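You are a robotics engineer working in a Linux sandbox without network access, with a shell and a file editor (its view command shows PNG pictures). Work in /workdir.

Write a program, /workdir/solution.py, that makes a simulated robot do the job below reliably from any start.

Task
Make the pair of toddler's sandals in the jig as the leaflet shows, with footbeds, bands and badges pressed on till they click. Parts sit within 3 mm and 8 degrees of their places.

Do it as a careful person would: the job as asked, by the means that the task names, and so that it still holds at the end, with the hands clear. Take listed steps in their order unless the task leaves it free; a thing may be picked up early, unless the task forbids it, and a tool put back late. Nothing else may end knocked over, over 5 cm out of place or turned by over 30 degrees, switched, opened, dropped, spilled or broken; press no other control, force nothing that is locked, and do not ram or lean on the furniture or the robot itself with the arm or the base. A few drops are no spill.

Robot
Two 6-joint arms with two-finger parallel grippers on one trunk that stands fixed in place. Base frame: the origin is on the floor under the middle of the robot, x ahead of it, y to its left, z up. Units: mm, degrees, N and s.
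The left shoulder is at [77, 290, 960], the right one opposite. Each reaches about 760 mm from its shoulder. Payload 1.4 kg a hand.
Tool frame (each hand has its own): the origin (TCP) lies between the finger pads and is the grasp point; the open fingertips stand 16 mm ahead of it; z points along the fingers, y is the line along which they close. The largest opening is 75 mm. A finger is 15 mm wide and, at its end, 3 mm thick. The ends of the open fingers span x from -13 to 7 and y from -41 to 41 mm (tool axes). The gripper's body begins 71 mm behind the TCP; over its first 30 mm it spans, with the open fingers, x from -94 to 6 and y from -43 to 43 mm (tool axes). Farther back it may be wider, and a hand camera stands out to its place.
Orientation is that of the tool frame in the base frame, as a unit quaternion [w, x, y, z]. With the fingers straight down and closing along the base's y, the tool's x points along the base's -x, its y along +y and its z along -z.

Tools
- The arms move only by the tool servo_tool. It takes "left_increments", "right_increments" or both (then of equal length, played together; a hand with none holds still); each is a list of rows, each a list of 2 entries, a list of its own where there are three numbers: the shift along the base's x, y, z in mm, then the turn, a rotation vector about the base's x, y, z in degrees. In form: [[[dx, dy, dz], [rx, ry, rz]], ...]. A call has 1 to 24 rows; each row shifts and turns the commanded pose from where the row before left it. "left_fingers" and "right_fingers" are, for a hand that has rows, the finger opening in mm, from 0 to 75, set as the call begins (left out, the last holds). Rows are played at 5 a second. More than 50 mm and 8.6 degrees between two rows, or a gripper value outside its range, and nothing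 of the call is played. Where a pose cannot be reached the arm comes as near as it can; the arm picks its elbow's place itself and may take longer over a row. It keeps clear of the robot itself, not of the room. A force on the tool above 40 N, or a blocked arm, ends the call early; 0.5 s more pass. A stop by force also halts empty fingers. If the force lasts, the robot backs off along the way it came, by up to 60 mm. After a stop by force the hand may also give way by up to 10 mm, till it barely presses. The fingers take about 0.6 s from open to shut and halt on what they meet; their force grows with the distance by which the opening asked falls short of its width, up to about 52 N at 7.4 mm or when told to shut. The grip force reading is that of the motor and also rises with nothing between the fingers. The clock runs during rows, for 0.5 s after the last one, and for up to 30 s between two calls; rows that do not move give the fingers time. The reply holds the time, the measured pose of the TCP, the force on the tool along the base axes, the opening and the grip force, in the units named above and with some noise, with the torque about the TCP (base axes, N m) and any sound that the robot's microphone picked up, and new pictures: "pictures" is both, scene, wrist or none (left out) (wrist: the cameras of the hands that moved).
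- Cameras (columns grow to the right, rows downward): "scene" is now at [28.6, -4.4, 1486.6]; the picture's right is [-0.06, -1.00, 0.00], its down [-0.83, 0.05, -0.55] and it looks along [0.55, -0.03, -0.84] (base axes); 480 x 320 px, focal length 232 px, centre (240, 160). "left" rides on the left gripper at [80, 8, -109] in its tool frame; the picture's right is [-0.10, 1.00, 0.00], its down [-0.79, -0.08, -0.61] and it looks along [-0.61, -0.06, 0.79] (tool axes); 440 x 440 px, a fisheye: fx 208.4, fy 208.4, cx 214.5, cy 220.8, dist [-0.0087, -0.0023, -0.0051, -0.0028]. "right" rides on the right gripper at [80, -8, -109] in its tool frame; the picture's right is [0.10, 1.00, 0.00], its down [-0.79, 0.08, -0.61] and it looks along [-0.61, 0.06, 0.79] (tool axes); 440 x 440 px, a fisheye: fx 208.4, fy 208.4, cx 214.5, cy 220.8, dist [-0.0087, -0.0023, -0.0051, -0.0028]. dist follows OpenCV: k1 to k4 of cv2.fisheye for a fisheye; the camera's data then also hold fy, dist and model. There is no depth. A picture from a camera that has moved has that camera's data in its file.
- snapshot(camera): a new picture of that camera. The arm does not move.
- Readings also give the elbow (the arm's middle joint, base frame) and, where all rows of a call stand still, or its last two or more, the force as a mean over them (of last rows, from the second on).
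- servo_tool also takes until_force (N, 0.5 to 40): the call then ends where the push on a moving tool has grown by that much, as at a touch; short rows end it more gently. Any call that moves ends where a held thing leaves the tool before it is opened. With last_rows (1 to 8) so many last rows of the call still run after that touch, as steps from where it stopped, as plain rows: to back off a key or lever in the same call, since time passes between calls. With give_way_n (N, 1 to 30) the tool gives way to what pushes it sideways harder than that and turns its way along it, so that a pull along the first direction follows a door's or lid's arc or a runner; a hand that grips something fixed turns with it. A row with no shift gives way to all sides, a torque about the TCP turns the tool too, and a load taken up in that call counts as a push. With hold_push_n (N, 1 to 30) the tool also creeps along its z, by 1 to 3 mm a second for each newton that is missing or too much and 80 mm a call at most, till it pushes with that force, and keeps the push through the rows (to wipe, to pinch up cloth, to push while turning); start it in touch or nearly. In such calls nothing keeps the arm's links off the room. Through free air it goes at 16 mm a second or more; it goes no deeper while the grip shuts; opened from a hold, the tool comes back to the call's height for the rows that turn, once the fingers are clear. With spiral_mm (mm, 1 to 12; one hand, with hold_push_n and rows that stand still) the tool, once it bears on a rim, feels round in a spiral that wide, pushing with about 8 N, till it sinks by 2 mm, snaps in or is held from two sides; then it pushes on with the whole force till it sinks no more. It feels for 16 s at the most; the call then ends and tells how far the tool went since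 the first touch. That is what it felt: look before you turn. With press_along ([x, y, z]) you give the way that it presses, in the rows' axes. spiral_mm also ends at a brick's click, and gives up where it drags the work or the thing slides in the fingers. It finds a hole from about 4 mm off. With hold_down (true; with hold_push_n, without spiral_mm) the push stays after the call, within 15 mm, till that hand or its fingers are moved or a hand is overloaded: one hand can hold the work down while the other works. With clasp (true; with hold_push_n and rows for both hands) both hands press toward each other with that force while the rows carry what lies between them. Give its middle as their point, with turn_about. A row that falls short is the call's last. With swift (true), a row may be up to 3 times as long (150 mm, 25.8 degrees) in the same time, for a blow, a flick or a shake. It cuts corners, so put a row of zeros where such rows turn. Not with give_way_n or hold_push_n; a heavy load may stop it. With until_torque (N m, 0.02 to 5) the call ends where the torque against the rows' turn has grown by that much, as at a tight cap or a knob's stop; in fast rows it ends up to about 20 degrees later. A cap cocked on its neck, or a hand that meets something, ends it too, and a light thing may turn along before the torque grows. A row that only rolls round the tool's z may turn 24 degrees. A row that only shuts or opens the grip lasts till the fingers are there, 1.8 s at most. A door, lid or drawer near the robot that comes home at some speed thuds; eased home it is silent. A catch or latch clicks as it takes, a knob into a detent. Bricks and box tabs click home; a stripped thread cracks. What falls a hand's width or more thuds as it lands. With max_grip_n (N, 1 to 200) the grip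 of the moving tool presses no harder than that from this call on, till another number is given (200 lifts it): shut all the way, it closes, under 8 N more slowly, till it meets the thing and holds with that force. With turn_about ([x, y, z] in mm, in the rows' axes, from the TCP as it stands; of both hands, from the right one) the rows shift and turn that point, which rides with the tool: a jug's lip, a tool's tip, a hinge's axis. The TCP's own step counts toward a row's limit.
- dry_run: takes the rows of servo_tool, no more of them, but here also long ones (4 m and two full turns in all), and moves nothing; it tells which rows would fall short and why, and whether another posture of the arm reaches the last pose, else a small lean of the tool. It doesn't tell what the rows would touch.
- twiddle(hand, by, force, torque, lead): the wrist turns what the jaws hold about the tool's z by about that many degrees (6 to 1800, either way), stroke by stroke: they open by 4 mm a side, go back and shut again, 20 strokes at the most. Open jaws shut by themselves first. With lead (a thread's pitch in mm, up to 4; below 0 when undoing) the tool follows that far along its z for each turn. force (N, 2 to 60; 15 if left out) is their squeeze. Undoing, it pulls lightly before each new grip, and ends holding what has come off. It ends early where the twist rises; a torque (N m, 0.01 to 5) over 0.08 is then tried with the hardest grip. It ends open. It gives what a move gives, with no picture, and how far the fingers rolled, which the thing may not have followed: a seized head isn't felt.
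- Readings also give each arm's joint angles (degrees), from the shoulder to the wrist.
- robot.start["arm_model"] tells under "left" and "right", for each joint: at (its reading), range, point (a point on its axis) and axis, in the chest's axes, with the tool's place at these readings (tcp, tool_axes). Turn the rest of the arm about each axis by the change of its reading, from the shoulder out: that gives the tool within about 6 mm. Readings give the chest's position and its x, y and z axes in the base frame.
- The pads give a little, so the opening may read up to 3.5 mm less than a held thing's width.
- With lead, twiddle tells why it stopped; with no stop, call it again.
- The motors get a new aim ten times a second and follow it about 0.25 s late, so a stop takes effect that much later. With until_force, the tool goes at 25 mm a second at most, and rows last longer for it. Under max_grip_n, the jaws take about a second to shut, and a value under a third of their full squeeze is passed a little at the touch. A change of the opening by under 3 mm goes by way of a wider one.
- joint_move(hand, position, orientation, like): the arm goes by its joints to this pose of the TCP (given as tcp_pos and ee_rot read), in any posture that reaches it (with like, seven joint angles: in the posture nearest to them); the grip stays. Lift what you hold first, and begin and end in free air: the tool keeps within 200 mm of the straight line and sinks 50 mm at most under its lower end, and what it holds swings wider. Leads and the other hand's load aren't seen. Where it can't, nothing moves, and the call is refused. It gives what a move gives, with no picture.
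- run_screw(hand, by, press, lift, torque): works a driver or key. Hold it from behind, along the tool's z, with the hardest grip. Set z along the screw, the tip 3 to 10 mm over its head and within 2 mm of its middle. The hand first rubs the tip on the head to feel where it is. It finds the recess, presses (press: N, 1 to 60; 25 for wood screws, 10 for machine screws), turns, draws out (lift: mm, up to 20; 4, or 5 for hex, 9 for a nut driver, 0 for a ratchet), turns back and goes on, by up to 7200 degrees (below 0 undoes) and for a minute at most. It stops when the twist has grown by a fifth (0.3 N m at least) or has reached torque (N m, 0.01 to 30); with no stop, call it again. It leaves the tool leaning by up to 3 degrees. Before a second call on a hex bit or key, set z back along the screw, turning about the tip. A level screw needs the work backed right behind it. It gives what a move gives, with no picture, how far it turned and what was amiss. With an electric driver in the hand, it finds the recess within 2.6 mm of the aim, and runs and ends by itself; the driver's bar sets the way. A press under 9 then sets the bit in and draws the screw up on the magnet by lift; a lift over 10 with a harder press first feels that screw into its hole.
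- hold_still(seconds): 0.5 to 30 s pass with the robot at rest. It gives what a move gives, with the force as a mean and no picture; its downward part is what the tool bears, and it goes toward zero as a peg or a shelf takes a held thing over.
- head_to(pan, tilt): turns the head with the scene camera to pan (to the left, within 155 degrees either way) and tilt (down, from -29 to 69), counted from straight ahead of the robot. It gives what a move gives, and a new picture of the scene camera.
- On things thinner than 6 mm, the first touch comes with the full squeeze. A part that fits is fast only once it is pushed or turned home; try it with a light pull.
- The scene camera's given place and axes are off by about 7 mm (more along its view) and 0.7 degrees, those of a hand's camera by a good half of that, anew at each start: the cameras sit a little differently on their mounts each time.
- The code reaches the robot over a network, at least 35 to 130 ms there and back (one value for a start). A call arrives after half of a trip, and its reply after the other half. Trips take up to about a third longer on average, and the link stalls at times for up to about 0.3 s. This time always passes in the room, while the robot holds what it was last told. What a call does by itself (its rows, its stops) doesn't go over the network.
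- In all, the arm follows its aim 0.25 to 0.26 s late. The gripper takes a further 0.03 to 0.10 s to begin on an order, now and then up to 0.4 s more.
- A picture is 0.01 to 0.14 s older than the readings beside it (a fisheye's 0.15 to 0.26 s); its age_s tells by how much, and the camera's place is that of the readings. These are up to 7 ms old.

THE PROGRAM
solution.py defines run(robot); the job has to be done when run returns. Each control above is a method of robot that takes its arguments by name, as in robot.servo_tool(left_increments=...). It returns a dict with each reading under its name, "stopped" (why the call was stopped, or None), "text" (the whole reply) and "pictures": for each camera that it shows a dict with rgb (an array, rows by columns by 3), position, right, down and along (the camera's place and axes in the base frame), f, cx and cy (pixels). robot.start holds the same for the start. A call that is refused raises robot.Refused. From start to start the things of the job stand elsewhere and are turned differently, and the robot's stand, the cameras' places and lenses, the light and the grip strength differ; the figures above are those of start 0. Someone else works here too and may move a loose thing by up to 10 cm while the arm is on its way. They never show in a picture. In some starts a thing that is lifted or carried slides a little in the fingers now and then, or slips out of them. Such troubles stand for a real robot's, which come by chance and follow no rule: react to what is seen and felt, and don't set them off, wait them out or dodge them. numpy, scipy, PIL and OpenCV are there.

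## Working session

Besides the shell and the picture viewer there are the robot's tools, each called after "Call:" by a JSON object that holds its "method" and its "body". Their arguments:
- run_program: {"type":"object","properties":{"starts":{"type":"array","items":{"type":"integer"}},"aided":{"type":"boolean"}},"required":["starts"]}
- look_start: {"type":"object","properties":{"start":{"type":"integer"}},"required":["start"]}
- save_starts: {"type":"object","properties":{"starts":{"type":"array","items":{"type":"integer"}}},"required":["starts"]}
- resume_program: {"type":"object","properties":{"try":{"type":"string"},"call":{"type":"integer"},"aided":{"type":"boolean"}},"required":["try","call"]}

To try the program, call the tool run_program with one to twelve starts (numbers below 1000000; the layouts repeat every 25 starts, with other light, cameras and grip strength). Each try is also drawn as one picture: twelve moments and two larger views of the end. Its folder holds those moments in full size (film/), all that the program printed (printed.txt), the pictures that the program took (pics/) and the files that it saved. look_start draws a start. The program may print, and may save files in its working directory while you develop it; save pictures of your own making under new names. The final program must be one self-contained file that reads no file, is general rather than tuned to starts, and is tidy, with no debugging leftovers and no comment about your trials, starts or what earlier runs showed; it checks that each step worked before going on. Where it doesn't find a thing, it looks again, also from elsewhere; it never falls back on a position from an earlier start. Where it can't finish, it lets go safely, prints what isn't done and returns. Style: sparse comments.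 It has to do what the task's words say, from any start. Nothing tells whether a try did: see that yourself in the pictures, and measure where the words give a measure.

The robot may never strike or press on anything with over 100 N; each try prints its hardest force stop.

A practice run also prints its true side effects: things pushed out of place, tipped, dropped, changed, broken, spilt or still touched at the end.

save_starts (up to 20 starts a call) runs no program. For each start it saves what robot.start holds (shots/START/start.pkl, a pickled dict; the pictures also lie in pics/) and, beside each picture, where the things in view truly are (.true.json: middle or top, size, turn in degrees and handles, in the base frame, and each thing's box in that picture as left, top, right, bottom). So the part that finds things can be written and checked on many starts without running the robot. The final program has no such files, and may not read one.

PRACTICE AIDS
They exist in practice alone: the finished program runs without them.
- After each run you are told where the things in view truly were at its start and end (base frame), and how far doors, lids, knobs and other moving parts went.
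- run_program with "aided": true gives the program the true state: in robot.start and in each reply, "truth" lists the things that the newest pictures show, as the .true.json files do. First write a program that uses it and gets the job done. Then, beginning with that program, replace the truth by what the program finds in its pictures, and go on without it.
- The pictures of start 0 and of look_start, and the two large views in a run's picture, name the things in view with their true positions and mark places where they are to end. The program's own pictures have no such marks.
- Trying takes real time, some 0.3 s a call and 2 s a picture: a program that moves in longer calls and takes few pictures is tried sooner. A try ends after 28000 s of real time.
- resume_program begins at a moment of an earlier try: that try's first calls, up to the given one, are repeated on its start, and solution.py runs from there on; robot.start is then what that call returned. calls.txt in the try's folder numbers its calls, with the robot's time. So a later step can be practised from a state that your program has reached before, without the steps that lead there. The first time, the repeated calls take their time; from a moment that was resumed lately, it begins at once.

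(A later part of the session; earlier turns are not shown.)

```bash
cd /workdir; cat src/a_geom.py src/b_models.py src/d_arm.py
```

```text
"""Assemble a pair of toddler's sandals in the jig.

The world frame is fixed to the jig. One Kalman filter holds the errors of both
arms and the poses of all parts; it is fed with model edges found in the hand
cameras' pictures. Lengths are in mm, angles in degrees, poses are 4x4 matrices.
"""
import collections
import copy
import functools
import itertools

import cv2
import numpy as np
from scipy import ndimage
from scipy.spatial import ConvexHull
from scipy.spatial.transform import Rotation

TABLE = 740.0
EYE = np.eye(4)
UP = np.array([0.0, 0.0, 1.0])


class Trouble(Exception):
    """A step did not work; the caller may try again."""


# ---------------------------------------------------------------- geometry

def pose(shift=(0, 0, 0), turn=(0, 0, 0)):
    T = np.eye(4)
    T[:3, :3] = cv2.Rodrigues(np.radians(np.array(turn, float)))[0]
    T[:3, 3] = shift
    return T


def at(x, y, z, yaw=0.0):
    return pose((x, y, z), (0, 0, yaw))


def from_axes(x, y, z, origin=(0, 0, 0)):
    u, _, v = np.linalg.svd(np.array([x, y, z], float).T)
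    T = pose(origin)
    T[:3, :3] = u @ v
    return T


def inv(T):
    M = np.eye(4)
    M[:3, :3] = T[:3, :3].T
    M[:3, 3] = -T[:3, 3] @ T[:3, :3]
    return M


def put(T, points):
    return np.asarray(points) @ T[:3, :3].T + T[:3, 3]


def nudge(T, step):
    """Shift by step[:3] and turn about the own origin by step[3:], in the parent's axes."""
    M = pose(turn=step[3:]) @ T
    M[:3, 3] = T[:3, 3] + step[:3]
    return M


def lifted(T, height):
    return at(0, 0, height) @ T


def gap(A, B):
    """The nudge that takes A to B."""
    turn = Rotation.from_matrix(B[:3, :3] @ A[:3, :3].T).as_rotvec()
    return np.r_[B[:3, 3] - A[:3, 3], np.degrees(turn)]


def size(v):
    return np.sqrt(np.sum(np.square(v), axis=-1))


def unit(v):
    return v / (size(v)[..., None] + 1e-12)


def dot(a, b):
    return np.sum(a * b, axis=-1)


def ramp(x, low, high):
    return np.clip((x - low) / (high - low), 0, 1)


def wrap(angle, period=360):
    return (angle + period / 2) % period - period / 2


def heading(T):
    return np.degrees(np.arctan2(T[1, 0], T[0, 0]))


def dragged(T, handle, centre, gyration, step):
    """Where a thing at T ends when a point of it is pulled a short way: it trails like a cart."""
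    point, lever = put(T, handle), put(T, handle) - put(T, centre)
    turn = np.degrees(np.cross(lever, step)[2] / (dot(lever[:2], lever[:2]) + gyration ** 2))
    return at(*(point + step), turn) @ pose(-point) @ T


def hand_pose(point, yaw, lean, roll=0.0):
    """Fingers down, camera behind; lean tips the fingers forward about their closing axis."""
    return at(*point, yaw) @ pose(turn=(0, -lean, 0)) @ pose(turn=(roll, 0, 0)) @ pose(turn=(0, 180, 0))


# ---------------------------------------------------------------- kinematics

JOINT_RANGE = np.array([[-148, 173], [-88, 118], [2, 175], [-88, 88], [2, 178], [-118, 118]])
LINK_MASS = np.array([1.4, 1.0, 0.45, 0.4, 0.8])
FLIP = pose(turn=(0, 180, 0))


def chain(q, side):
    """Frames of the six joints and of the tool; side is 1 (left) or -1 (right)."""
    links = (((60, 300 * side, 960), (0, 0, -side * q[0])), ((20, 0, 0), (0, q[1], 0)),
             ((0, 0, 264), (0, q[2] - 90, 0)), ((245, 0, 60), (0, q[3] - 90, 0)),
             ((0, 0, -74), (side * (q[4] - 90), 0, 0)), ((0, 0, 0), (0, 0, side * q[5])),
             ((-44, 0, -166.3), (0, 180, 0)))
    return list(itertools.accumulate((pose(*link) for link in links), np.matmul))


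def joints_for(T, side):
    """Joint angles for a tool pose, and the distance from shoulder to wrist (516 at most)."""
    w = put(T, (-44, 0, -166.3)) - (60, 300 * side, 960)
    azimuth = np.arctan2(w[1], w[0])
    M = at(0, 0, 0, -np.degrees(azimuth)) @ T @ FLIP
    tilt, pitch = np.arcsin(np.clip(-M[1, 2], -1, 1)), np.arctan2(M[0, 2], M[2, 2])
    out, up = np.hypot(w[0], w[1]) - 20 + 74 * np.sin(pitch), w[2] + 74 * np.cos(pitch)
    span, fore = np.hypot(out, up), np.hypot(245, 60)
    bend = np.arccos(np.clip((span ** 2 - 264 ** 2 - fore ** 2) / (2 * 264 * fore), -1, 1))
    q2 = np.arctan2(out, up) - np.arctan2(fore * np.sin(bend), 264 + fore * np.cos(bend))
    q3 = bend + np.arctan2(60, 245)
    q = [-side * azimuth, q2, q3, pitch - q2 - q3 + np.pi, side * tilt + np.pi / 2,
         side * np.arctan2(M[1, 0], M[1, 1])]
    return np.degrees(q), span


def joint_axes(frames, side):
    return np.array([sign * T[:3, k] for T, k, sign in zip(frames, (2, 1, 1, 1, 0, 2), (-side, 1, 1, 1, side, side))])


def weight_torques(q, side):
    frames = chain(q, side)
    p, axes = np.array([T[:3, 3] for T in frames]), joint_axes(frames, side)
    centres = np.vstack([(p[1:4] + p[2:5]) / 2, p[4], put(frames[6], (-40, 0, -100))])
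    return np.array([0.0] + [-0.00981 * LINK_MASS[j - 1:] @ np.cross(axes[j], centres[j - 1:] - p[j])[:, 2]
                             for j in range(1, 6)])


# ---------------------------------------------------------------- shapes

CONTOUR, CREASE, MARK = range(3)


def circle(x, y, radius, count=28):
    a = np.arange(count) * 2 * np.pi / count
    return np.c_[x + radius * np.cos(a), y + radius * np.sin(a)]


def box(x, y, length, width):
    return np.array([[-1, -1], [1, -1], [1, 1], [-1, 1]]) * (length / 2, width / 2) + (x, y)


def mirrored(outline, side):
    return outline if side > 0 else (outline * (1, -1))[::-1]


def outward(outline):
    along = unit(np.roll(outline, -1, axis=0) - outline)
    return np.c_[along[:, 1], -along[:, 0]]


def widened(outline, by):
    after = outward(outline)
    before = np.roll(after, 1, axis=0)
    return outline + by * (before + after) / (1 + dot(before, after))[:, None]


def spread(a, b, step):
    count = max(1, round(size(b - a) / step))
    return a + (b - a) * (np.arange(count)[:, None] + 0.5) / count


def edge_samples(a, b, face, other_face, role, step):
    """Rows of point, direction, the normals of the two faces that meet there, role and length."""
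    points = spread(a, b, step)
    rest = np.r_[unit(b - a), face, other_face, role, size(b - a) / len(points)]
    return np.c_[points, np.tile(rest, (len(points), 1))]


def ring_samples(outline, z, face, role, step):
    corners = np.c_[outline, np.full(len(outline), z)]
    return [edge_samples(a, b, face, np.r_[n, 0], role, step)
            for a, b, n in zip(corners, np.roll(corners, -1, axis=0), outward(outline))]


class Prism:
    """Counter-clockwise outlines (holes clockwise) drawn out from low to high along a frame's z."""
    GRID = 4

    def __init__(self, outlines, low, high, frame=EYE):
        self.outlines, self.frame = [np.array(o, float) for o in outlines], frame
        flat = np.vstack(self.outlines)
        self.low, self.high = np.r_[flat.min(axis=0), low], np.r_[flat.max(axis=0), high]
        self.corners = put(frame, [(*p, z) for p in flat for z in (low, high)])
        self.grid = np.zeros(np.int32((self.high - self.low)[1::-1] * self.GRID + 2), np.uint8)
        cv2.fillPoly(self.grid, [np.int32((o - self.low[:2]) * self.GRID * 16) for o in self.outlines], 1, shift=4)

    def samples(self, step, top_only=False):
        rows = []
        for outline in self.outlines:
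            rows += ring_samples(outline, self.high[2], UP, CREASE if top_only else CONTOUR, step)
            if not top_only:
                rows += ring_samples(outline, self.low[2], -UP, CONTOUR, step)
                normals = np.c_[outward(outline), np.zeros(len(outline))]
                rows += [edge_samples(np.r_[p, self.low[2]], np.r_[p, self.high[2]], a, b, CONTOUR, step)
                         for p, a, b in zip(outline, np.roll(normals, 1, axis=0), normals)]
        rows = np.vstack(rows)
        rows[:, :12] = (rows[:, :12].reshape(-1, 4, 3) @ self.frame[:3, :3].T).reshape(-1, 12)
        rows[:, :3] += self.frame[:3, 3]
        return rows

    def blocks(self, T, eye, rays, limit):
        """Which of the stretches eye + rays * (0..limit) pass through the prism of a thing at T."""
        M = inv(T @ self.frame)
        start, rays = put(M, eye), rays @ M[:3, :3].T + 1e-9
        a, b = (self.low - start) / rays, (self.high - start) / rays
        enter = np.maximum(np.minimum(a, b).max(axis=1), 0)
        leave = np.minimum(np.maximum(a, b).min(axis=1), limit)
        hit = enter < leave
        t = np.linspace(enter[hit], leave[hit], 20)[..., None]
        cell = np.int32((start[:2] + t * rays[hit, :2] - self.low[:2]) * self.GRID + 0.5)
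        hit[hit] = self.grid[cell[..., 1], cell[..., 0]].any(axis=0)
        return hit


class Shape:
    """A solid made of prisms. Its origin is at its bottom, and its x points to the toes once assembled."""

    def __init__(self, colour, prisms, period=360, step=1.5, marks=(), top_only=False, floor=0.0):
        self.colour, self.prisms, self.period, self.floor = colour, prisms, period, floor
        self.corners = np.vstack([p.corners for p in prisms])
        low, high = self.corners.min(axis=0), self.corners.max(axis=0)
        self.middle, self.height = (low + high) / 2, high[2]
        self.radius = size(self.corners - self.middle).max()
        self.small = self.radius < 30
        self.planes = np.unique(ConvexHull(self.corners).equations.round(3), axis=0)
        rows = [p.samples(step, top_only) for p in prisms]
        for mark in marks:
            rows += ring_samples(mark[::-1], self.height, UP, MARK, 1.5)
        self.samples = np.vstack(rows)

    def blocks(self, T, eye, rays, limit=np.inf):
        return np.any([p.blocks(T, eye, rays, limit) for p in self.prisms], axis=0)

    def distance(self, T, points):
        """Roughly how far the nearest of the points is from the hull."""
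        return (put(inv(T), points) @ self.planes[:, :3].T + self.planes[:, 3]).max(axis=1).min()

    def twins(self):
        """The turns that leave the shape as it is."""
        return [at(0, 0, 0, yaw) for yaw in range(0, 360, self.period or 15)]


PLATE_HEIGHT, RIM_HEIGHT, SOLE_HEIGHT, BED_HEIGHT, POCKET, TAB = 12.0, 5.7, 18.0, 14.0, 7.0, 11.0
SEAT_X, SEAT_Y = 7.3, 62.1
MODULE_X, SQUEAKER_X, CUSHION_X, LOW_X, HIGH_X = 29.8, -16.1, -62.0, 27.9, -16.1
FOOT = cv2.convexHull(np.float32(np.vstack(
    [circle(-65, 0, 28.05, 48), circle(27.9, 0.2, 38.8, 60), circle(54.6, -10.85, 25.15, 44)])))[:, 0].astype(float)
RIM = np.array([(-93.9, 0), (-91.3, -11.8), (-84.5, -21.3), (-74.8, -27.2), (-9, -39.95), (40.6, -39.85),
                (63.9, -35.1), (73.3, -29.2), (78.8, -21), (80.8, -11.5), (79.2, -1.3), (66.4, 18.2), (57.4, 27.6),
                (46.4, 35.4), (40.2, 37.9), (28.4, 40.1), (-8.6, 40.1), (-74.8, 27.1), (-84.5, 21.2), (-91.3, 11.7)])
POCKETS = [box(MODULE_X, 0, 23.5, 31.4), circle(SQUEAKER_X, 0, 8.65), circle(CUSHION_X, 0, 13.7)]
SLOTS = [box(x, side * y, 21, 4.8) for x, y in ((LOW_X, 30.95), (HIGH_X, 26.5)) for side in (1, -1)]
ACROSS = from_axes((0, 1, 0), (0, 0, 1), (1, 0, 0))
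LENGTHWISE = from_axes((0, 0, 1), (1, 0, 0), (0, 1, 0))


def rounded(outline, height, bevel):
    return [Prism([outline], bevel, height - bevel), Prism([widened(outline, -bevel)], 0, height)]


def foot_shape(colour, height, marks, side):
    return Shape(colour, [Prism([mirrored(FOOT, side)], 0, height)], step=3, marks=marks, top_only=True)


def band_shape(colour, span, height, rise, marks=()):
    def arch(half, top):
        a = np.linspace(0, 1, 12) ** 1.6 * np.pi / 2
        a = np.r_[a / 2, np.pi / 2 - a[-2::-1] / 2][::2]
        quarter = np.c_[half * np.abs(np.cos(a)) ** 0.615, height - rise + (rise - height + top) * np.sin(a) ** 0.615]
        return np.vstack([(half, TAB), quarter, (quarter * (-1, 1))[-2::-1], (-half, TAB)])
    profile = np.vstack([arch(span / 2, height), arch(span / 2 - 6, height - 5.3)[::-1]])
    tabs = [Prism([box(0, side * (span / 2 - 3.5), 20, 4)], 0, TAB) for side in (1, -1)]
    return Shape(colour, [Prism([profile], -14, 14, ACROSS)] + tabs, period=180, marks=marks)


def badge_shape(colour, lobes, notch):
    a = np.arange(6 * lobes) * np.pi / 3 / lobes
    reach = notch + (11 - notch) * np.abs(np.cos(a * lobes / 2)) ** (lobes < 6 and 1.5 or 0.8)
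    outline = np.c_[np.sin(a), -np.cos(a)] * reach[:, None]
    layers = [Prism([outline * scale], low, high) for scale, low, high in ((0.85, 6, 8.5), (1, 8.5, 12.5), (0.8, 12.5, 15))]
    return Shape(colour, layers + [Prism([circle(0, 0, 3.5, 12)], 0, 6)], step=1, floor=11)


def rim_shape(side):
    return Shape('rim', [Prism([mirrored(widened(RIM, 6.25), side), mirrored(RIM, side)[::-1]], 0, RIM_HEIGHT)], step=3)


def gripper_shape(width):
    back = np.array([(0, 17), (2.5, 16), (7, -2), (9.5, -20), (19, -38), (27, -48), (27, -60), (0, -60)])[::-1]
    blade = [(17, -6.5), (0, -20.5), (-27, -45), (-60, -80), (-60, 7), (17, 7)][::-1]
    prisms = [Prism([box(-40, 0, 108, 130)], -200, -48)]
    for side in (1, -1):
        prisms.append(Prism([mirrored((back + (width / 2, 0))[:, ::-1], side)[::-1, ::-1]], 2, 7.5, ACROSS))
        prisms.append(Prism([blade], side * (width / 2 + 1.5) - 1, side * (width / 2 + 1.5) + 1, LENGTHWISE))
    return prisms


def lattice(*spans):
    return np.array(list(itertools.product(*(np.linspace(*span) for span in spans))))


@functools.cache
def hand_points(width):
    """Points on the fingers, the gripper's body, the wrist and the camera, in the tool's frame."""
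    rows = ((16.5, -9, 3), (8, -14, 5), (-2, -23, 7), (-14, -34, 9), (-26, -46, 13), (-38, -60, 19), (-50, -85, 27))
    finger = np.array([(x, width / 2 + y, z) for z, far, thick in rows for x, y in
                       [(x, 0) for x in np.linspace(far, 7, 5)] + [(7, thick), (0, thick), (far, 3)]])
    return np.vstack([finger, finger * (1, -1, 1), lattice((-94, 6, 6), (-45, 45, 5), (-100, -65, 2)),
                      lattice((-80, -8, 3), (-38, 38, 3), (-200, -130, 3)), lattice((66, 96, 3), (-24, 24, 4), (-124, -96, 3)),
                      lattice((20, 50, 3), (-8, 8, 2), (-125, -110, 2))])


PLATE = Shape('wood', [Prism([box(0, 0, 216.7, 239.9)], 0.6, PLATE_HEIGHT - 0.6)], period=180, step=4)
NEXT_JOB = Shape('grey', [Prism([[(-190, -512), (-190, -900), (330, -900), (330, -680), (88, -524)]], 0, 30)], step=50)
HOLDER = Shape('grey', [Prism([box(0, 0, 31, 102)], 0, 16.5)])
LEAFLET = Shape('white', [Prism([[(0, -97), (265, 38), (265, 45), (0, 97)]], -210, 210, LENGTHWISE)], step=50)
MODULE = Shape('green', [Prism([box(0, 0, 21.6, 29.6)], 0.3, 15.7)], period=180, step=1)
SQUEAKER = Shape('yellow', rounded(circle(0, 0, 7.75), 16, 1.2), period=0, step=1)
CUSHION = Shape('red', rounded(circle(0, 0, 12.7, 36), 16, 1.6), period=0, step=1)

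PINCH = np.array([-2.5, 0, 11.5])
TIP = 16.5
TIP_CORNERS = np.array([(-6, 0, 16.5), (4.5, 0, 16.5), (6.8, 0, 15.4)])
# The outline of a finger as its camera sees it, from the pad's far edge round the tip to its back.
FINGER = np.array([(-43.9, 1.98, -27), (-19.7, 0.37, 0), (-5.85, 0.41, 16.43), (4.38, 0.4, 16.27),
                   (6.55, 2.33, 15.31), (4.4, 6.74, -2), (7.34, 9.17, -20), (5.78, 18.71, -38)])
MOUNT = {1: from_axes((-0.0974, 0.9952, 0.0002), (-0.7871, -0.0769, -0.6121), (-0.6091, -0.0598, 0.7908),
                      (80.11, 7.82, -108.79)),
         -1: from_axes((0.097, 0.9953, 0.0001), (-0.7871, 0.0768, -0.612), (-0.6092, 0.0593, 0.7908),
                       (80.07, -7.85, -110.04))}


# ---------------------------------------------------------------- arms

STILL = np.zeros(6)
PLAY = 0.165
BODY_PATCH = np.s_[375:425, 190:250]
DETOURS = sorted(itertools.product(range(-200, 81, 10), range(-40, 41, 5)), key=lambda d: np.hypot(d[0], 2.5 * d[1]))
LOCAL_ERROR = (0.9, 0.9, 0.9, 0.2, 0.2, 0.2)


class Arm:
    """One arm: its readings, the model of where its tool truly is, and its moves."""

    def __init__(self, robot, belief, name):
        self.robot, self.belief, self.name = robot, belief, name
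        self.side = 1 if name == 'left' else -1
        self.pivot = EYE
        self.rest = hand_pose((270, 290, 1020), 0, 8) if self.side > 0 else hand_pose((230, -510, 1020), -45, 8)
        self.stand = belief.add((15, 15, 15, 1.2, 1.2, 2))
        self.zero = belief.add([2.2] * 6)
        self.sag = belief.add((0, 0.03, 0.03, 0.4, 0.4, 0), (0, 0.04, 0.04, 0.7, 0.7, 0))
        self.slack = belief.add([0.03], PLAY)
        self.local = belief.add(LOCAL_ERROR)
        self.mount = belief.add((3.1, 1.6, 3.7, 0.3, 0.3, 0.3))
        self.cells = np.r_[self.stand, self.zero, self.sag, self.slack, self.local]
        self.reading = self.held = self.holding = self.grasp = None
        self.trail, self.clicks = 0.0, 0
        self.grey = 3 * robot.start['pictures'][name]['rgb'][BODY_PATCH].mean(axis=(0, 1))
        self.read(robot.start)

    def read(self, reply):
        w, x, y, z = reply[self.name + '_ee_rot']
        T = pose(reply[self.name + '_tcp_pos'], np.degrees(Rotation.from_quat([x, y, z, w]).as_rotvec()))
        q = joints_for(T, self.side)[0]
        if self.reading is not None:
            moved = gap(self.reading, T)
            self.belief.fade(self.local, np.exp(-size(moved[:3]) / 300 - size(moved[3:]) / 60 - 0.01), LOCAL_ERROR)
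            # The first joint has play: the link trails its motor.
            self.trail = np.clip(self.trail - (q[0] - self.q[0]) / PLAY, -1, 1)
        self.reply, self.reading, self.q = reply, T, q
        self.load = weight_torques(q, self.side)
        self.force = np.array(reply[self.name + '_force'])
        self.width = reply[self.name + '_width']

    def listen(self, reply):
        """Count the catches that are heard to take, less those that come undone."""
        sounds = str(reply.get('heard'))
        self.clicks += sounds.count('snap') + sounds.count('click') - sounds.count('pop')

    def world(self, x):
        return nudge(self.pivot, x[self.stand]) @ inv(self.pivot)

    def tool(self, x=None):
        x = self.belief.x if x is None else x
        q = self.q + x[self.zero] + x[self.sag] * self.load
        q[:1] += x[self.slack] * self.trail
        return nudge(self.world(x) @ chain(q, self.side)[-1], x[self.local])

    def tips(self, x=None):
        """The height of the fingertips."""
        return put(self.tool(x), TIP_CORNERS)[:, 2].min()

    def camera(self, x=None):
        x = self.belief.x if x is None else x
        return self.tool(x) @ nudge(MOUNT[self.side], x[self.mount])

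    def bearing(self, point):
        return np.degrees(np.arctan2(point[1] - 300 * self.side, point[0] - 60))

    def posed(self, q):
        other = copy.copy(self)
        other.q, other.load = q, weight_torques(q, self.side)
        return other

    def joints(self, T):
        """The joint readings at which the tool truly is at T, and the span of the arm there."""
        x = self.belief.x
        q, span = joints_for(inv(self.world(x)) @ T, self.side)
        return q - x[self.zero] - x[self.sag] * weight_torques(q, self.side), span

    def follows(self, P, margin=2.0):
        """Whether a command is within the joints' ranges and clear of the robot's own platform."""
        q, span = joints_for(P, self.side)
        if span > 514 - margin or np.any((q < JOINT_RANGE[:, 0] + margin) | (q > JOINT_RANGE[:, 1] - margin)):
            return False
        x, y, z = put(P, hand_points(75)).T
        return not np.any((x < 166 + margin) & (np.abs(y) < 450) & (z < 858) | (np.hypot(x - 60, np.abs(y) - 300) < 82))

    def reaches(self, T, margin=4.0):
        return joints_for(T, self.side)[1] < 545 and self.follows(self.command(T), margin)

    def doubt(self, T):
        """How much a picture taken at T would tell about the arm's errors."""
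        J = self.belief.twists(self.posed(self.joints(T)[0]).camera, np.r_[self.stand, self.zero, self.sag, self.mount])
        J = np.vstack([J[:3] * 280, J[3:] + np.cross(J[:3].T, T[:3, 3]).T])
        return np.linalg.slogdet(np.eye(6) + J @ self.belief.P @ J.T)[1]

    def command(self, T):
        """The pose that the readings show while the tool truly is at T."""
        q = joints_for(T, self.side)[0]
        return chain(q, self.side)[-1] @ inv(self.posed(q).tool()) @ T

    def play(self, rows, width=None, **options):
        """Play rows of shifts and turns; returns why the robot stopped them, or None."""
        if width is not None:
            options[self.name + '_fingers'] = float(np.clip(width, 0, 75))
        for k in range(0, len(rows), 24):
            options[self.name + '_increments'] = [[row[:3].tolist(), row[3:].tolist()] for row in rows[k:k + 24]]
            try:
                reply = self.robot.servo_tool(**options)
            except self.robot.Refused as refusal:
                raise Trouble(f'the {self.name} arm refused a move: {refusal}') from None
            self.read(reply)
            self.listen(reply)
            if reply['stopped'] or 'out of reach' in reply['text']:
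                return reply['stopped'] or 'out of reach'
        return None

    def shift(self, step, pace=25.0, rest=2, **options):
        step = np.r_[step, np.zeros(6 - len(step))]
        count = int(max(size(step[:3]) / pace, size(step[3:]) / 7)) + 1
        return self.play([step / count] * count + [STILL] * rest, **options)

    def step_to(self, T):
        """The change of the command that brings the tool to T, play and the command's lead included."""
        now, goal = self.joints(self.tool())[0], self.joints(T)[0]
        if abs(goal[0] - now[0]) > 0.03:
            goal[0] += self.belief.x[self.slack][0] * (self.trail + np.sign(goal[0] - now[0]))
        return gap(chain(now, self.side)[-1], chain(goal, self.side)[-1])

    def move(self, T, **options):
        return self.shift(self.step_to(T), **options)

    def settle(self, T, within, tries=4, point=(0, 0, 0)):
        """Creep until a point that rides on the tool is where it would be with the tool at T."""
        for _ in range(tries):
            miss = put(T, point) - put(self.tool(), point)
            if max(size(miss[:2]), abs(miss[2]) / 1.7, size(gap(self.tool(), T)[3:]) / 1.2) < within:
                return
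            if self.move(T):
                raise Trouble(f'the {self.name} arm met something')

    def eased(self, T, rise, clear):
        """A pose near T at its safe height, leaned or drawn in or out till the arm can have it."""
        outward = unit(np.r_[T[:2, 3] - (60, 300 * self.side), 0])
        for shift, lean in DETOURS:
            P = nudge(T, np.r_[outward * shift, np.cross(outward, UP) * lean])
            P = lifted(P, rise(P))
            if self.reaches(P, 3) and clear(P):
                return P
        return lifted(T, rise(T))

    def travel(self, T, rise, clear, **options):
        """Up to the safe height, across in joint space, and down to T."""
        last = self.joints(T)[0]
        count = int(max(np.abs(last - self.q).max() / 3, size(gap(self.tool(), T)[:3]) / 10)) + 1
        joints = np.linspace(self.q, last, count + 1)
        way = [self.eased(self.posed(q).tool(), rise, clear) for q in joints]
        for k, end in ((0, self.tool()), (-1, T)):
            way[k] = lifted(way[k], max(end[2, 3] - way[k][2, 3], 0))
        path = [self.reading] + [self.command(P) for P in way + [T]]
        steps = np.array([gap(A, B) for A, B in zip(path, path[1:])])
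        # The first joint slows down before it stops, or its link would be thrown across the play.
        turn = np.r_[0, np.abs(np.diff(joints[:, 0])) / (0.5 + 0.4 * np.abs(joints[1:, 0] - last[0])), 0]
        time = np.r_[0, np.cumsum(np.max([size(steps[:, :3]) / (20 if self.held else 40), size(steps[:, 3:]) / 8, turn], axis=0))]
        places = np.interp(np.linspace(0, time[-1], int(time[-1]) + 2), time, np.arange(len(path)))
        path = [nudge(path[k], steps[k] * (place - k)) for place in places for k in [min(int(place), len(steps) - 1)]]
        stopped = self.play([gap(A, B) for A, B in zip(path, path[1:])] + [STILL] * 2, **options)
        if stopped:
            raise Trouble(f'the {self.name} arm was stopped on its way: {stopped}')

    def feel_down(self, depth, stray=np.inf):
        """Sink slowly by at most that depth; returns whether the tool met something.

        The joints' friction can stop a move as well, so only a second stop at one height counts.
        """
        start, last, clicks = self.reading[:3, 3], np.inf, self.clicks
        for force in (6, 9, 9, 10, 11, 12):
            if not self.shift((0, 0, start[2] - depth - self.reading[2, 3]), pace=1.5, rest=0, until_force=force):
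                return False
            if last - self.reading[2, 3] < 1.2 or self.clicks > clicks or size(self.reading[:2, 3] - start[:2]) > stray:
                break
            last = self.reading[2, 3]
        return True

    def push(self, force, rows=(STILL,) * 3, **options):
        """Keep pushing down with that force while the rows are played."""
        self.play(rows, hold_push_n=force, press_along=[0, 0, -1], **options)

    def unload(self):
        for _ in range(5):
            if self.force[2] > 5:
                self.shift((0, 0, (self.force[2] - 2) / 2))

    def snapshot(self):
        reply = self.robot.snapshot(camera=self.name)
        self.listen(reply)
        picture = reply['pictures'][self.name]
        self.grey += picture['rgb'][BODY_PATCH].mean(axis=(0, 1))
        view = View(picture, self.grey)
        view.T = self.camera()
        return view

    def solids(self):
        T = self.tool()
        return [(prism, T) for prism in gripper_shape(self.width)]


def track(arm, view, parts, others=(), reaches=(6, 4, 3, 2, 2), fingers=False):
    """Fit the parts' edges to the view, update the belief and note the share found of each part."""
    belief = arm.belief
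    prior, P = belief.x.copy(), belief.P
    camera = belief.twists(arm.camera, np.r_[arm.cells, arm.mount])
    items = [(part.shape.colour, 1.5 if part.shape.small else 0.25, part.pose, part.twists() - camera) for part in parts]
    if fingers:
        items.append(('dark', 0.2, arm.tool, belief.twists(arm.tool, arm.cells) - camera))
    gripper = gripper_shape(arm.width)
    for k, reach in enumerate(reaches):
        view.T = arm.camera()
        if k % 2 == 0:
            solids = {p: (p.shape, p.pose()) for p in (*parts, *others) if p.shape is not PLATE}
            hand = [(prism, arm.tool()) for prism in gripper]
            edges = [visible_edges(view, part.shape, part.pose(), hand + [s for p, s in solids.items() if p is not part])
                     for part in parts] + [finger_edges(arm.width)] * fingers
        H, b, shares = np.zeros_like(P), np.zeros_like(prior), []
        for (colour, blur, where, J), found in zip(items, edges):
            info, pull, share = edge_terms(view, colour, blur, where(), found, reach)
            H += J.T @ info @ J
            b += J.T @ pull
            shares.append(share)
        after = np.linalg.solve(np.eye(len(P)) + P @ H, P)
        belief.x = prior + after @ (b + H @ (belief.x - prior))
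    belief.P = (after + after.T) / 2
    view.T = arm.camera()
    for part, share in zip(parts, shares):
        part.share = share
```

```bash
cd /workdir; cat src/c_vision.py src/e_parts.py
```

```text
# ---------------------------------------------------------------- pictures

# hue, its half width, least and greatest saturation
COLOURS = {'teal': (150, 13, 0.13, 1), 'green': (106, 22, 0.07, 1), 'blue': (197, 12.5, 0.1, 1),
           'purple': (238, 24, 0.09, 1), 'red': (-36, 16, 0.14, 1), 'orange': (-8, 10, 0.25, 1),
           'yellow': (23, 11, 0.15, 1), 'wood': (3, 14, 0.09, 0.42), 'table': (178, 22, 0.03, 0.22)}


def sample(image, pixels):
    grid = np.float32(pixels).reshape(-1, pixels.shape[-2], 2)
    values = cv2.remap(image, grid[..., 0], grid[..., 1], cv2.INTER_LINEAR)
    return values.reshape(pixels.shape[:-1] + image.shape[2:])


class View:
    """A picture with its lens, its colours balanced on a known grey."""

    def __init__(self, picture, grey):
        self.focal = np.array([picture['f'], picture.get('fy', picture['f'])])
        self.centre = np.array([picture['cx'], picture['cy']])
        self.dist = picture.get('dist')
        self.T = from_axes(picture['right'], picture['down'], picture['along'], picture['position'])
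        self.image = cv2.GaussianBlur(np.float32(picture['rgb'] * grey.mean() / grey), (0, 0), 0.6)
        r, g, b = cv2.GaussianBlur(self.image, (0, 0), 0.6).transpose(2, 0, 1)
        warm, green = (r - b) / (r + g + b + 15), (2 * g - r - b) / (r + g + b + 15) / 1.73
        self.hue, self.saturation = np.degrees(np.arctan2(green, warm)), np.hypot(warm, green)
        self.light = self.image[..., 1]
        self.glare = ramp(cv2.GaussianBlur(np.float32(picture['rgb'][..., 0]), (0, 0), 0.8), 235, 253)
        self.maps = {}
        table = self.light[self.like('table') > 0.9]
        self.level = np.percentile(table, 65) if len(table) > 2000 else 105.0

    def like(self, colour):
        """How much each pixel looks like a colour, from 0 to 1."""
        if colour not in self.maps:
            if colour == 'white':
                like = ramp(self.image.min(axis=2), min(self.level, 200), min(1.35 * self.level, 232))
                like *= ramp(self.saturation, 0.1, 0.06)
            elif colour == 'rim':
                like = ramp(self.image[..., 0] / self.level, 1.5, 1.0) * ramp(self.saturation, 0.16, 0.09)
            elif colour == 'dark':
                like = ramp(self.image.max(axis=2) / self.level, 1.15, 0.85) * ramp(self.saturation, 0.11, 0.05)
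            else:
                hue, width, low, high = COLOURS[colour]
                # Where the red channel clips, a colour is paler and more yellow.
                spill = 6 * self.glare * (colour == 'orange')
                hue, width, low = hue + 7 * self.glare + spill, width + spill, low * (1 - 0.32 * self.glare)
                like = (ramp(np.abs(wrap(self.hue - hue)), width + 3, width - 3) * ramp(self.light, 8, 20)
                        * ramp(self.saturation, 0.75 * low, 1.25 * low) * ramp(self.saturation, 1.1 * high, 0.9 * high))
            self.maps[colour] = np.float32(like)
        return self.maps[colour]

    def stretch(self, angle):
        return 1 + angle ** 2 * np.polyval(self.dist[::-1], np.minimum(angle, 1.4) ** 2)

    def project(self, points):
        X = put(inv(self.T), points)
        off = size(X[..., :2]) + 1e-9
        angle = np.arctan2(off, X[..., 2])
        return X[..., :2] * (angle * self.stretch(angle) / off)[..., None] * self.focal + self.centre

    def rays(self, pixels):
        m = (np.asarray(pixels, float) - self.centre) / self.focal
        if self.dist is None:
            return unit(np.concatenate([m, np.ones_like(m[..., :1])], axis=-1)) @ self.T[:3, :3].T
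        angle = size(m)
        for _ in range(5):
            angle = size(m) / self.stretch(angle)
        X = np.concatenate([unit(m) * np.sin(angle)[..., None], np.cos(angle)[..., None]], axis=-1)
        return X @ self.T[:3, :3].T

    def on_level(self, pixels, z):
        rays = self.rays(pixels)
        return self.T[:3, 3] + rays * ((z - self.T[2, 3]) / np.minimum(rays[..., 2], -1e-3))[..., None]

    def shows(self, pixels, margin=8):
        inside = np.all((pixels > margin) & (pixels < np.array(self.light.shape[::-1]) - 1 - margin), axis=-1)
        return inside if self.dist is None else inside & (size(pixels - self.centre) < 226 - margin)

    def blobs(self, colour):
        mask = cv2.morphologyEx(np.uint8(self.like(colour) > 0.5), cv2.MORPH_CLOSE, np.ones((3, 3)))
        count, labels, stats, _ = cv2.connectedComponentsWithStats(mask)
        for k in range(1, count):
            if stats[k, cv2.CC_STAT_AREA] >= 12:
                blob = np.uint8(labels == k)
                if colour in ('green', 'red'):
                    cv2.fillConvexPoly(blob, cv2.convexHull(cv2.findNonZero(blob)), 1)
                yield blob > 0 if colour in ('teal', 'orange') else ndimage.binary_fill_holes(blob)

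    def normals(self, points, directions, outward_hint):
        pixels = self.project(points)
        along = unit(self.project(points + 0.05 * directions) - pixels)
        normals = np.c_[-along[:, 1], along[:, 0]]
        return pixels, normals * np.sign(dot(normals, self.project(points + 0.05 * outward_hint) - pixels))[:, None]

    def seek_edges(self, pixels, normals, reach, colour, by_shade):
        """Along each normal, the nearest clear step from the colour to another (or from light to dark)."""
        t = np.arange(-reach - 3, reach + 3.01, 0.5)
        line = pixels[:, None] + normals[:, None] * t[:, None]
        side = np.c_[-normals[:, 1], normals[:, 0]][:, None]
        rgb = sum(sample(self.image, line + k * side) for k in (-1, 0, 1)) / 3
        like, table = (sum(sample(self.like(c), line + k * side) for k in (-1, 0, 1)) / 3 for c in (colour, 'table'))
        step = size(rgb[:, 8:-4] - rgb[:, 4:-8])
        inner, outer = rgb[:, 2:-10, 1], rgb[:, 10:-2, 1]
        shade = ramp((inner - outer) / (inner + 5), 0, 0.16)
        fits = np.where(by_shade[:, None], shade * like[:, 1:-11], like[:, 1:-11] - like[:, 11:-1])
        if colour == 'wood':
            fits *= table[:, 12:]
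        elif colour not in ('rim', 'dark'):
            # Shadow and gloss take a face's colour away; there any clear edge will do.
            plain = ramp(step / (np.minimum(inner, outer) + 15), 0.08, 0.16) * (1 - like[:, 11:-1])
            fits = np.maximum(fits, 0.36 * np.where(by_shade[:, None], shade, plain) * (1 - table[:, 1:-11] * table[:, 11:-1]))
        peak = np.zeros(step.shape, bool)
        peak[:, 1:-1] = (step[:, 1:-1] >= step[:, :-2]) & (step[:, 1:-1] > step[:, 2:])
        score = np.where(peak & (fits > 0.3), fits * np.sqrt(step) * np.exp(-0.5 * (t[6:-6] / reach) ** 2), 0)
        rows, best = np.arange(len(pixels)), np.clip(score.argmax(axis=1), 1, step.shape[1] - 2)
        a, b, c = (step[rows, best + k] for k in (-1, 0, 1))
        return t[6:-6][best] + 0.25 * (a - c) / np.minimum(a - 2 * b + c, -1e-6), score[rows, best] > 0


def hidden(eye, rays, limit, solids):
    mask = np.zeros(len(rays), bool)
    for solid, T in solids:
        mask |= solid.blocks(T, eye, rays, limit)
    return mask


def visible_edges(view, shape, T, solids):
    """Edge samples of a shape at T that the view shows clear of the other solids."""
    eye, rows = put(inv(T), view.T[:3, 3]), shape.samples
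    rays = rows[:, :3] - eye
    top, wall = dot(rows[:, 6:9], rays) < 0, dot(rows[:, 9:12], rays) < 0
    wall_pixels = -dot(rows[:, 9:12], rays) * shape.height * view.focal[0] / dot(rays, rays)
    inner = top & ((rows[:, 12] == MARK) | ((rows[:, 12] == CREASE) & (wall_pixels > 4)))
    keep = inner | ((top != wall) & (rows[:, 12] != MARK))
    if shape.small:
        # A top face that is seen edge-on mirrors what lies behind it.
        keep &= (rows[:, 8] < 0.99) | (np.abs(unit(rays)[:, 2]) > 0.22)
    rows, rays, inner = rows[keep], rays[keep], inner[keep]
    out = unit(np.cross(rows[:, 3:6], rays))
    out *= np.sign(dot(out, rows[:, 9:12] + rows[:, 6:9] * ~inner[:, None]))[:, None]
    R, eye = T[:3, :3].T, view.T[:3, 3]
    points, rays, out, directions = put(T, rows[:, :3]), rays @ R, out @ R, rows[:, 3:6] @ R
    pixel = size(rays) / view.focal[0]
    aside = out * pixel[:, None]
    keep = view.shows(view.project(points)) & (size(rays) < np.where((rows[:, 12] == MARK) | (shape.colour == 'rim'), 230, 520))
    keep &= inner | ~(shape.blocks(T, eye, rays + 1.2 * aside) | shape.blocks(T, eye, rays + 3 * aside))
    for k in (-3, 3):
        keep[keep] = ~hidden(eye, (rays + k * aside)[keep], 0.97, solids)
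    length = rows[:, 13] * size(np.cross(directions, unit(rays))) / pixel
    weight = np.minimum(length / 2.5, 1) * np.where(rows[:, 12] == MARK, 0.3, 1)
    return rows[keep, :3], rows[keep, 3:6], out[keep] @ R.T, inner[keep], weight[keep]


def finger_edges(width):
    rows = []
    for a, b in zip(FINGER, FINGER[1:]):
        for side in (1, -1):
            ends = (np.array([a, b]) + (0, width / 2, 0)) * (1, side, 1)
            middle = np.array([0, side * (width / 2 + 5), -22])
            rows += [np.r_[p, unit(ends[1] - ends[0]), unit(p - middle)] for p in spread(*ends, 2.5)]
    rows = np.array(rows)
    return rows[:, :3], rows[:, 3:6], rows[:, 6:], np.zeros(len(rows), bool), np.ones(len(rows))


def climb(score, start, moves, steps):
    """Pattern search for the highest score."""
    best, p = score(start), start
    for step in steps:
        for move in np.vstack([np.diag(moves), -np.diag(moves)]) * step:
            trial = score(p + move)
            if trial > best:
                best, p = trial, p + move
    return best, p


def overlap(a, b):
    return (a & b).sum() / max((a | b).sum(), 1)


def match_blob(view, blob, shape, attitude, floor, solids):
    """Best overlap of a colour blob with a shape that rests on a level, and the pose that gives it."""
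    x, y, w, h = cv2.boundingRect(np.uint8(blob))
    pad, stride = max(w, h) // 2 + 4, max(1, max(w, h) // 26)
    grid = np.mgrid[x - pad:x + w + pad:stride, y - pad:y + h + pad:stride].reshape(2, -1).T
    grid, eye = grid[view.shows(grid, 2)], view.T[:3, 3]
    grid = grid[~hidden(eye, view.rays(grid), np.inf, solids)]
    rays, seen = view.rays(grid), blob[grid[:, 1], grid[:, 0]]
    if seen.sum() < 8:
        return 0.0, EYE
    base = pose(-put(attitude, shape.middle)) @ attitude
    level = floor - put(base, shape.corners)[:, 2].min()
    period = shape.period if attitude is EYE else 360

    def placed(p):
        return at(p[0], p[1], level, p[2]) @ base

    def centre(mask):
        return view.on_level(grid[mask].mean(axis=0), level)[:2]

    def score(p):
        return overlap(shape.blocks(placed(p), eye, rays), seen)

    guesses = [np.r_[centre(seen), yaw] for yaw in range(0, max(period, 1), 15)]
    for p in guesses * 2:
        mask = shape.blocks(placed(p), eye, rays)
        if mask.any():
            p[:2] += centre(seen) - centre(mask)
    moves = (shape.radius / 80 + 0.2, shape.radius / 80 + 0.2, bool(period))
    best, p = max((climb(score, p, moves, (4, 4, 4, 2, 2, 1, 1)) for p in sorted(guesses, key=score)[-2:]),
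                  key=lambda item: item[0])
    return best, placed(p)


# ---------------------------------------------------------------- estimation

class Belief:
    """Mean and covariance of all unknowns."""

    def __init__(self):
        self.x, self.P = np.zeros(0), np.zeros((0, 0))

    def add(self, sigma, mean=0.0):
        cells = np.arange(len(sigma)) + len(self.x)
        self.x, self.P = np.pad(self.x, (0, len(sigma))), np.pad(self.P, (0, len(sigma)))
        self.reset(cells, sigma, mean)
        return cells

    def reset(self, cells, sigma, mean=0.0):
        self.fade(cells, 0.0, sigma)
        self.x[cells] = mean

    def fade(self, cells, keep, sigma):
        """Let the cells drift towards fresh noise of that size."""
        self.x[cells] *= keep
        self.P[cells] *= keep
        self.P[:, cells] *= keep
        self.loosen(cells, np.multiply(sigma, np.sqrt(1 - keep ** 2)))

    def save(self):
        return self.x.copy(), self.P.copy()

    def restore(self, saved):
        self.x, self.P = saved[0].copy(), saved[1].copy()

    def loosen(self, cells, sigma):
        """Add noise: a sigma for each cell, or rows that are ways in which the cells move together."""
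        ways = np.diag(sigma) if np.ndim(sigma) == 1 else sigma
        self.P[np.ix_(cells, cells)] += ways.T @ ways

    def measure(self, function, sigma):
        """Take in that the function of the unknowns is zero."""
        value = function(self.x)
        slope = np.array([function(self.x + 1e-4 * e) - value for e in np.eye(len(self.x))]) / 1e-4
        gain = self.P @ slope / (slope @ self.P @ slope + sigma ** 2)
        self.x, self.P = self.x - gain * value, self.P - np.outer(gain, slope @ self.P)

    def twists(self, function, cells):
        """Derivative of a pose by the cells, as twists (turn, shift) about the world's origin."""
        back, J = inv(function(self.x)), np.zeros((6, len(self.x)))
        for cell in cells:
            x = self.x.copy()
            x[cell] += 1e-4
            D = function(x) @ back
            J[:, cell] = np.r_[D[2, 1], D[0, 2], D[1, 0], D[:3, 3]] / 1e-4
        return J


class Part:
    """A thing with a pose in the world or, while held, in a hand."""

    def __init__(self, belief, name, shape, T=None):
        self.belief, self.name, self.shape, self.base = belief, name, shape, T
        self.cells = belief.add(np.zeros(6))
        self.holder = self.share = None
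        self.done = False

    def locate(self, T, sigma, holder=None):
        self.base, self.holder, self.share = T, holder, None
        self.belief.reset(self.cells, sigma)

    def local(self, x=None):
        pivot = PINCH if self.holder else self.base[:3, 3]
        return nudge(pose(pivot), (self.belief.x if x is None else x)[self.cells]) @ pose(-pivot) @ self.base

    def pose(self, x=None):
        return self.holder.tool(x) @ self.local(x) if self.holder else self.local(x)

    def centre(self):
        return put(self.pose(), self.shape.middle)

    def twists(self):
        return self.belief.twists(self.pose, np.r_[self.cells, self.holder.cells] if self.holder else self.cells)


def edge_terms(view, colour, blur, T, edges, reach):
    """Information about a thing's twist from its edges, and the share of them found in place."""
    points, directions, out, by_shade, weight = edges
    if len(points) < 4:
        return np.zeros((6, 6)), np.zeros(6), None
    points = put(T, points)
    pixels, normals = view.normals(points, directions @ T[:3, :3].T, out @ T[:3, :3].T)
    offset, found = view.seek_edges(pixels, normals, reach, colour, by_shade)
    slope = np.stack([dot(view.project(points + 0.01 * e) - pixels, normals) / 0.01 for e in np.eye(3)], axis=1)
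    # The last two unknowns take up how much blur widens outlines and shaded edges.
    A = np.c_[np.cross(points, slope), slope, ~by_shade, by_shade]
    trust = weight * found / (1 + (offset / max(0.6, reach / 4)) ** 2) / (0.3 + 0.08 * reach) ** 2
    trust /= (1 + (size(points - view.T[:3, 3]) / 260) ** 4) * (6 if colour == 'rim' else 1)
    H, b = A.T @ (A * trust[:, None]), A.T @ (trust * offset)
    share = H[:6, 6:] @ np.linalg.inv(H[6:, 6:] + np.diag([1 / blur ** 2, 10.0]))
    agree = weight @ (found & (np.abs(offset) < 1.3)) / weight.sum() if weight.sum() > 5 else None
    return H[:6, :6] - share @ H[6:, :6], b[:6] - share @ b[6:], agree


# ---------------------------------------------------------------- the parts list

LEANS = (12, 20, 4, 28, -5, 34, 40, 45, -14, 49, -24, 55, -33, 61)
Grip = collections.namedtuple('Grip', 'x y yaw width tips final', defaults=[True])


class Grasp:
    """A grip with the fingers at one lean; T is the tool's pose in the piece's frame."""

    def __init__(self, grip, lean):
        self.width, self.tips, self.final, self.lean = grip.width, grip.tips, grip.final, lean
        T = hand_pose((grip.x, grip.y, 0), grip.yaw, lean) @ pose(-PINCH)
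        self.T = lifted(T, grip.tips - put(T, TIP_CORNERS)[:, 2].min())
        self.opening = min(grip.width + 18, 75)
        self.cost = abs(lean - 14) / 30 + max(-lean, 0) / 12


class Piece(Part):
    """A part of the sandals: where it belongs on its support, and how it is handled.

    entry is how far above its seat it first meets the support. A grip that is not final only
    serves to move it about the bench. pads are points on its top to press on. hooks are rounds
    (x, y, radius) whose edge a fingertip can draw it by; those of no radius are pockets.
    """

    def __init__(self, belief, name, shape, support, seat, entry, grips, pads=((0, 0),), hooks=(), clicks=False):
        super().__init__(belief, name, shape)
        self.support, self.seat, self.entry, self.clicks = support, seat, entry, clicks
        self.grasps = [Grasp(grip, lean) for lean in LEANS for grip in grips]
        self.pads, self.hooks = [(x, y, shape.height) for x, y in pads], hooks
        self.side = 1 if name.startswith('left') else -1
        self.last_seen = self.ground = None
        self.covered = self.swapped = False

    def goal(self):
        return self.support.pose() @ self.seat

    def stack(self):
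        """The piece and all that it will rest on."""
        return [self] + (self.support.stack() if isinstance(self.support, Piece) else [self.support])

    def lose(self):
        self.last_seen = self.centre()
        self.base = self.holder = None


def parts_list(belief, jig):
    """The pieces in the leaflet's order."""
    steps = [[] for _ in range(6)]
    for side, word, low, high, badge in ((1, 'left', 'orange', 'teal', ('star', 'yellow', 5, 6.5)),
                                         (-1, 'right', 'teal', 'orange', ('flower', 'purple', 6, 8.3))):
        def add(step, name, *details, **options):
            steps[step].append(Piece(belief, f'{word} {name}', *details, **options))
            return steps[step][-1]

        def waist(tips):
            return [Grip(-30, 0, yaw, 64.5, tips) for yaw in (0, 180)]

        pads = [(6, 0), (52, -20 * side), (-83, 0)]
        sole = add(0, 'sole', foot_shape('white', SOLE_HEIGHT, POCKETS, side), jig,
                   at(SEAT_X, side * SEAT_Y, PLATE_HEIGHT), RIM_HEIGHT, waist(8.5), pads, [(MODULE_X, 0, 0), (CUSHION_X, 0, 0)])
        for name, shape, x, grips in (('light module', MODULE, MODULE_X, [(0, 30), (90, 22)]),
                                      ('squeaker', SQUEAKER, SQUEAKER_X, [(0, 16)]),
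                                      ('heel cushion', CUSHION, CUSHION_X, [(0, 26)])):
            add(1, name, shape, sole, at(x, 0, SOLE_HEIGHT - POCKET), POCKET,
                [Grip(0, 0, yaw, width, POCKET + 1) for yaw, width in grips], hooks=[(0, 0, size(shape.corners[:, :2]).max())])
        bed = add(2, 'footbed', foot_shape('blue', BED_HEIGHT, SLOTS, side), sole, at(0, 0, SOLE_HEIGHT), 9,
                  waist(3), pads, [(-65, 0, 28), (-15, 0, 34), (28, 0, 39), (55, -11 * side, 25)], clicks=True)
        for step, name, shape, x, span, tips in (
                (3, 'low band', band_shape(low, 69, 46, 29.4), LOW_X, 69, 16),
                (4, 'high band', band_shape(high, 60, 58, 37.7, [circle(0, 0, 4, 16)]), HIGH_X, 60, 23)):
            band = add(step, name, shape, bed, at(x, 0, BED_HEIGHT - TAB), TAB,
                       [Grip(0, 0, 0, span, tips), Grip(0, -6, 90, 28, shape.height - 15, False),
                        Grip(0, 8 - span / 2, 90, 28, shape.height - 22, False)], clicks=True)
        add(5, f'{badge[0]} badge', badge_shape(*badge[1:]), band, at(0, 0, band.shape.height - 6), 6,
            [Grip(0, 0, yaw, 21, 7.5) for yaw in (0, 180)], clicks=True)
    return [piece for step in steps for piece in step]
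```

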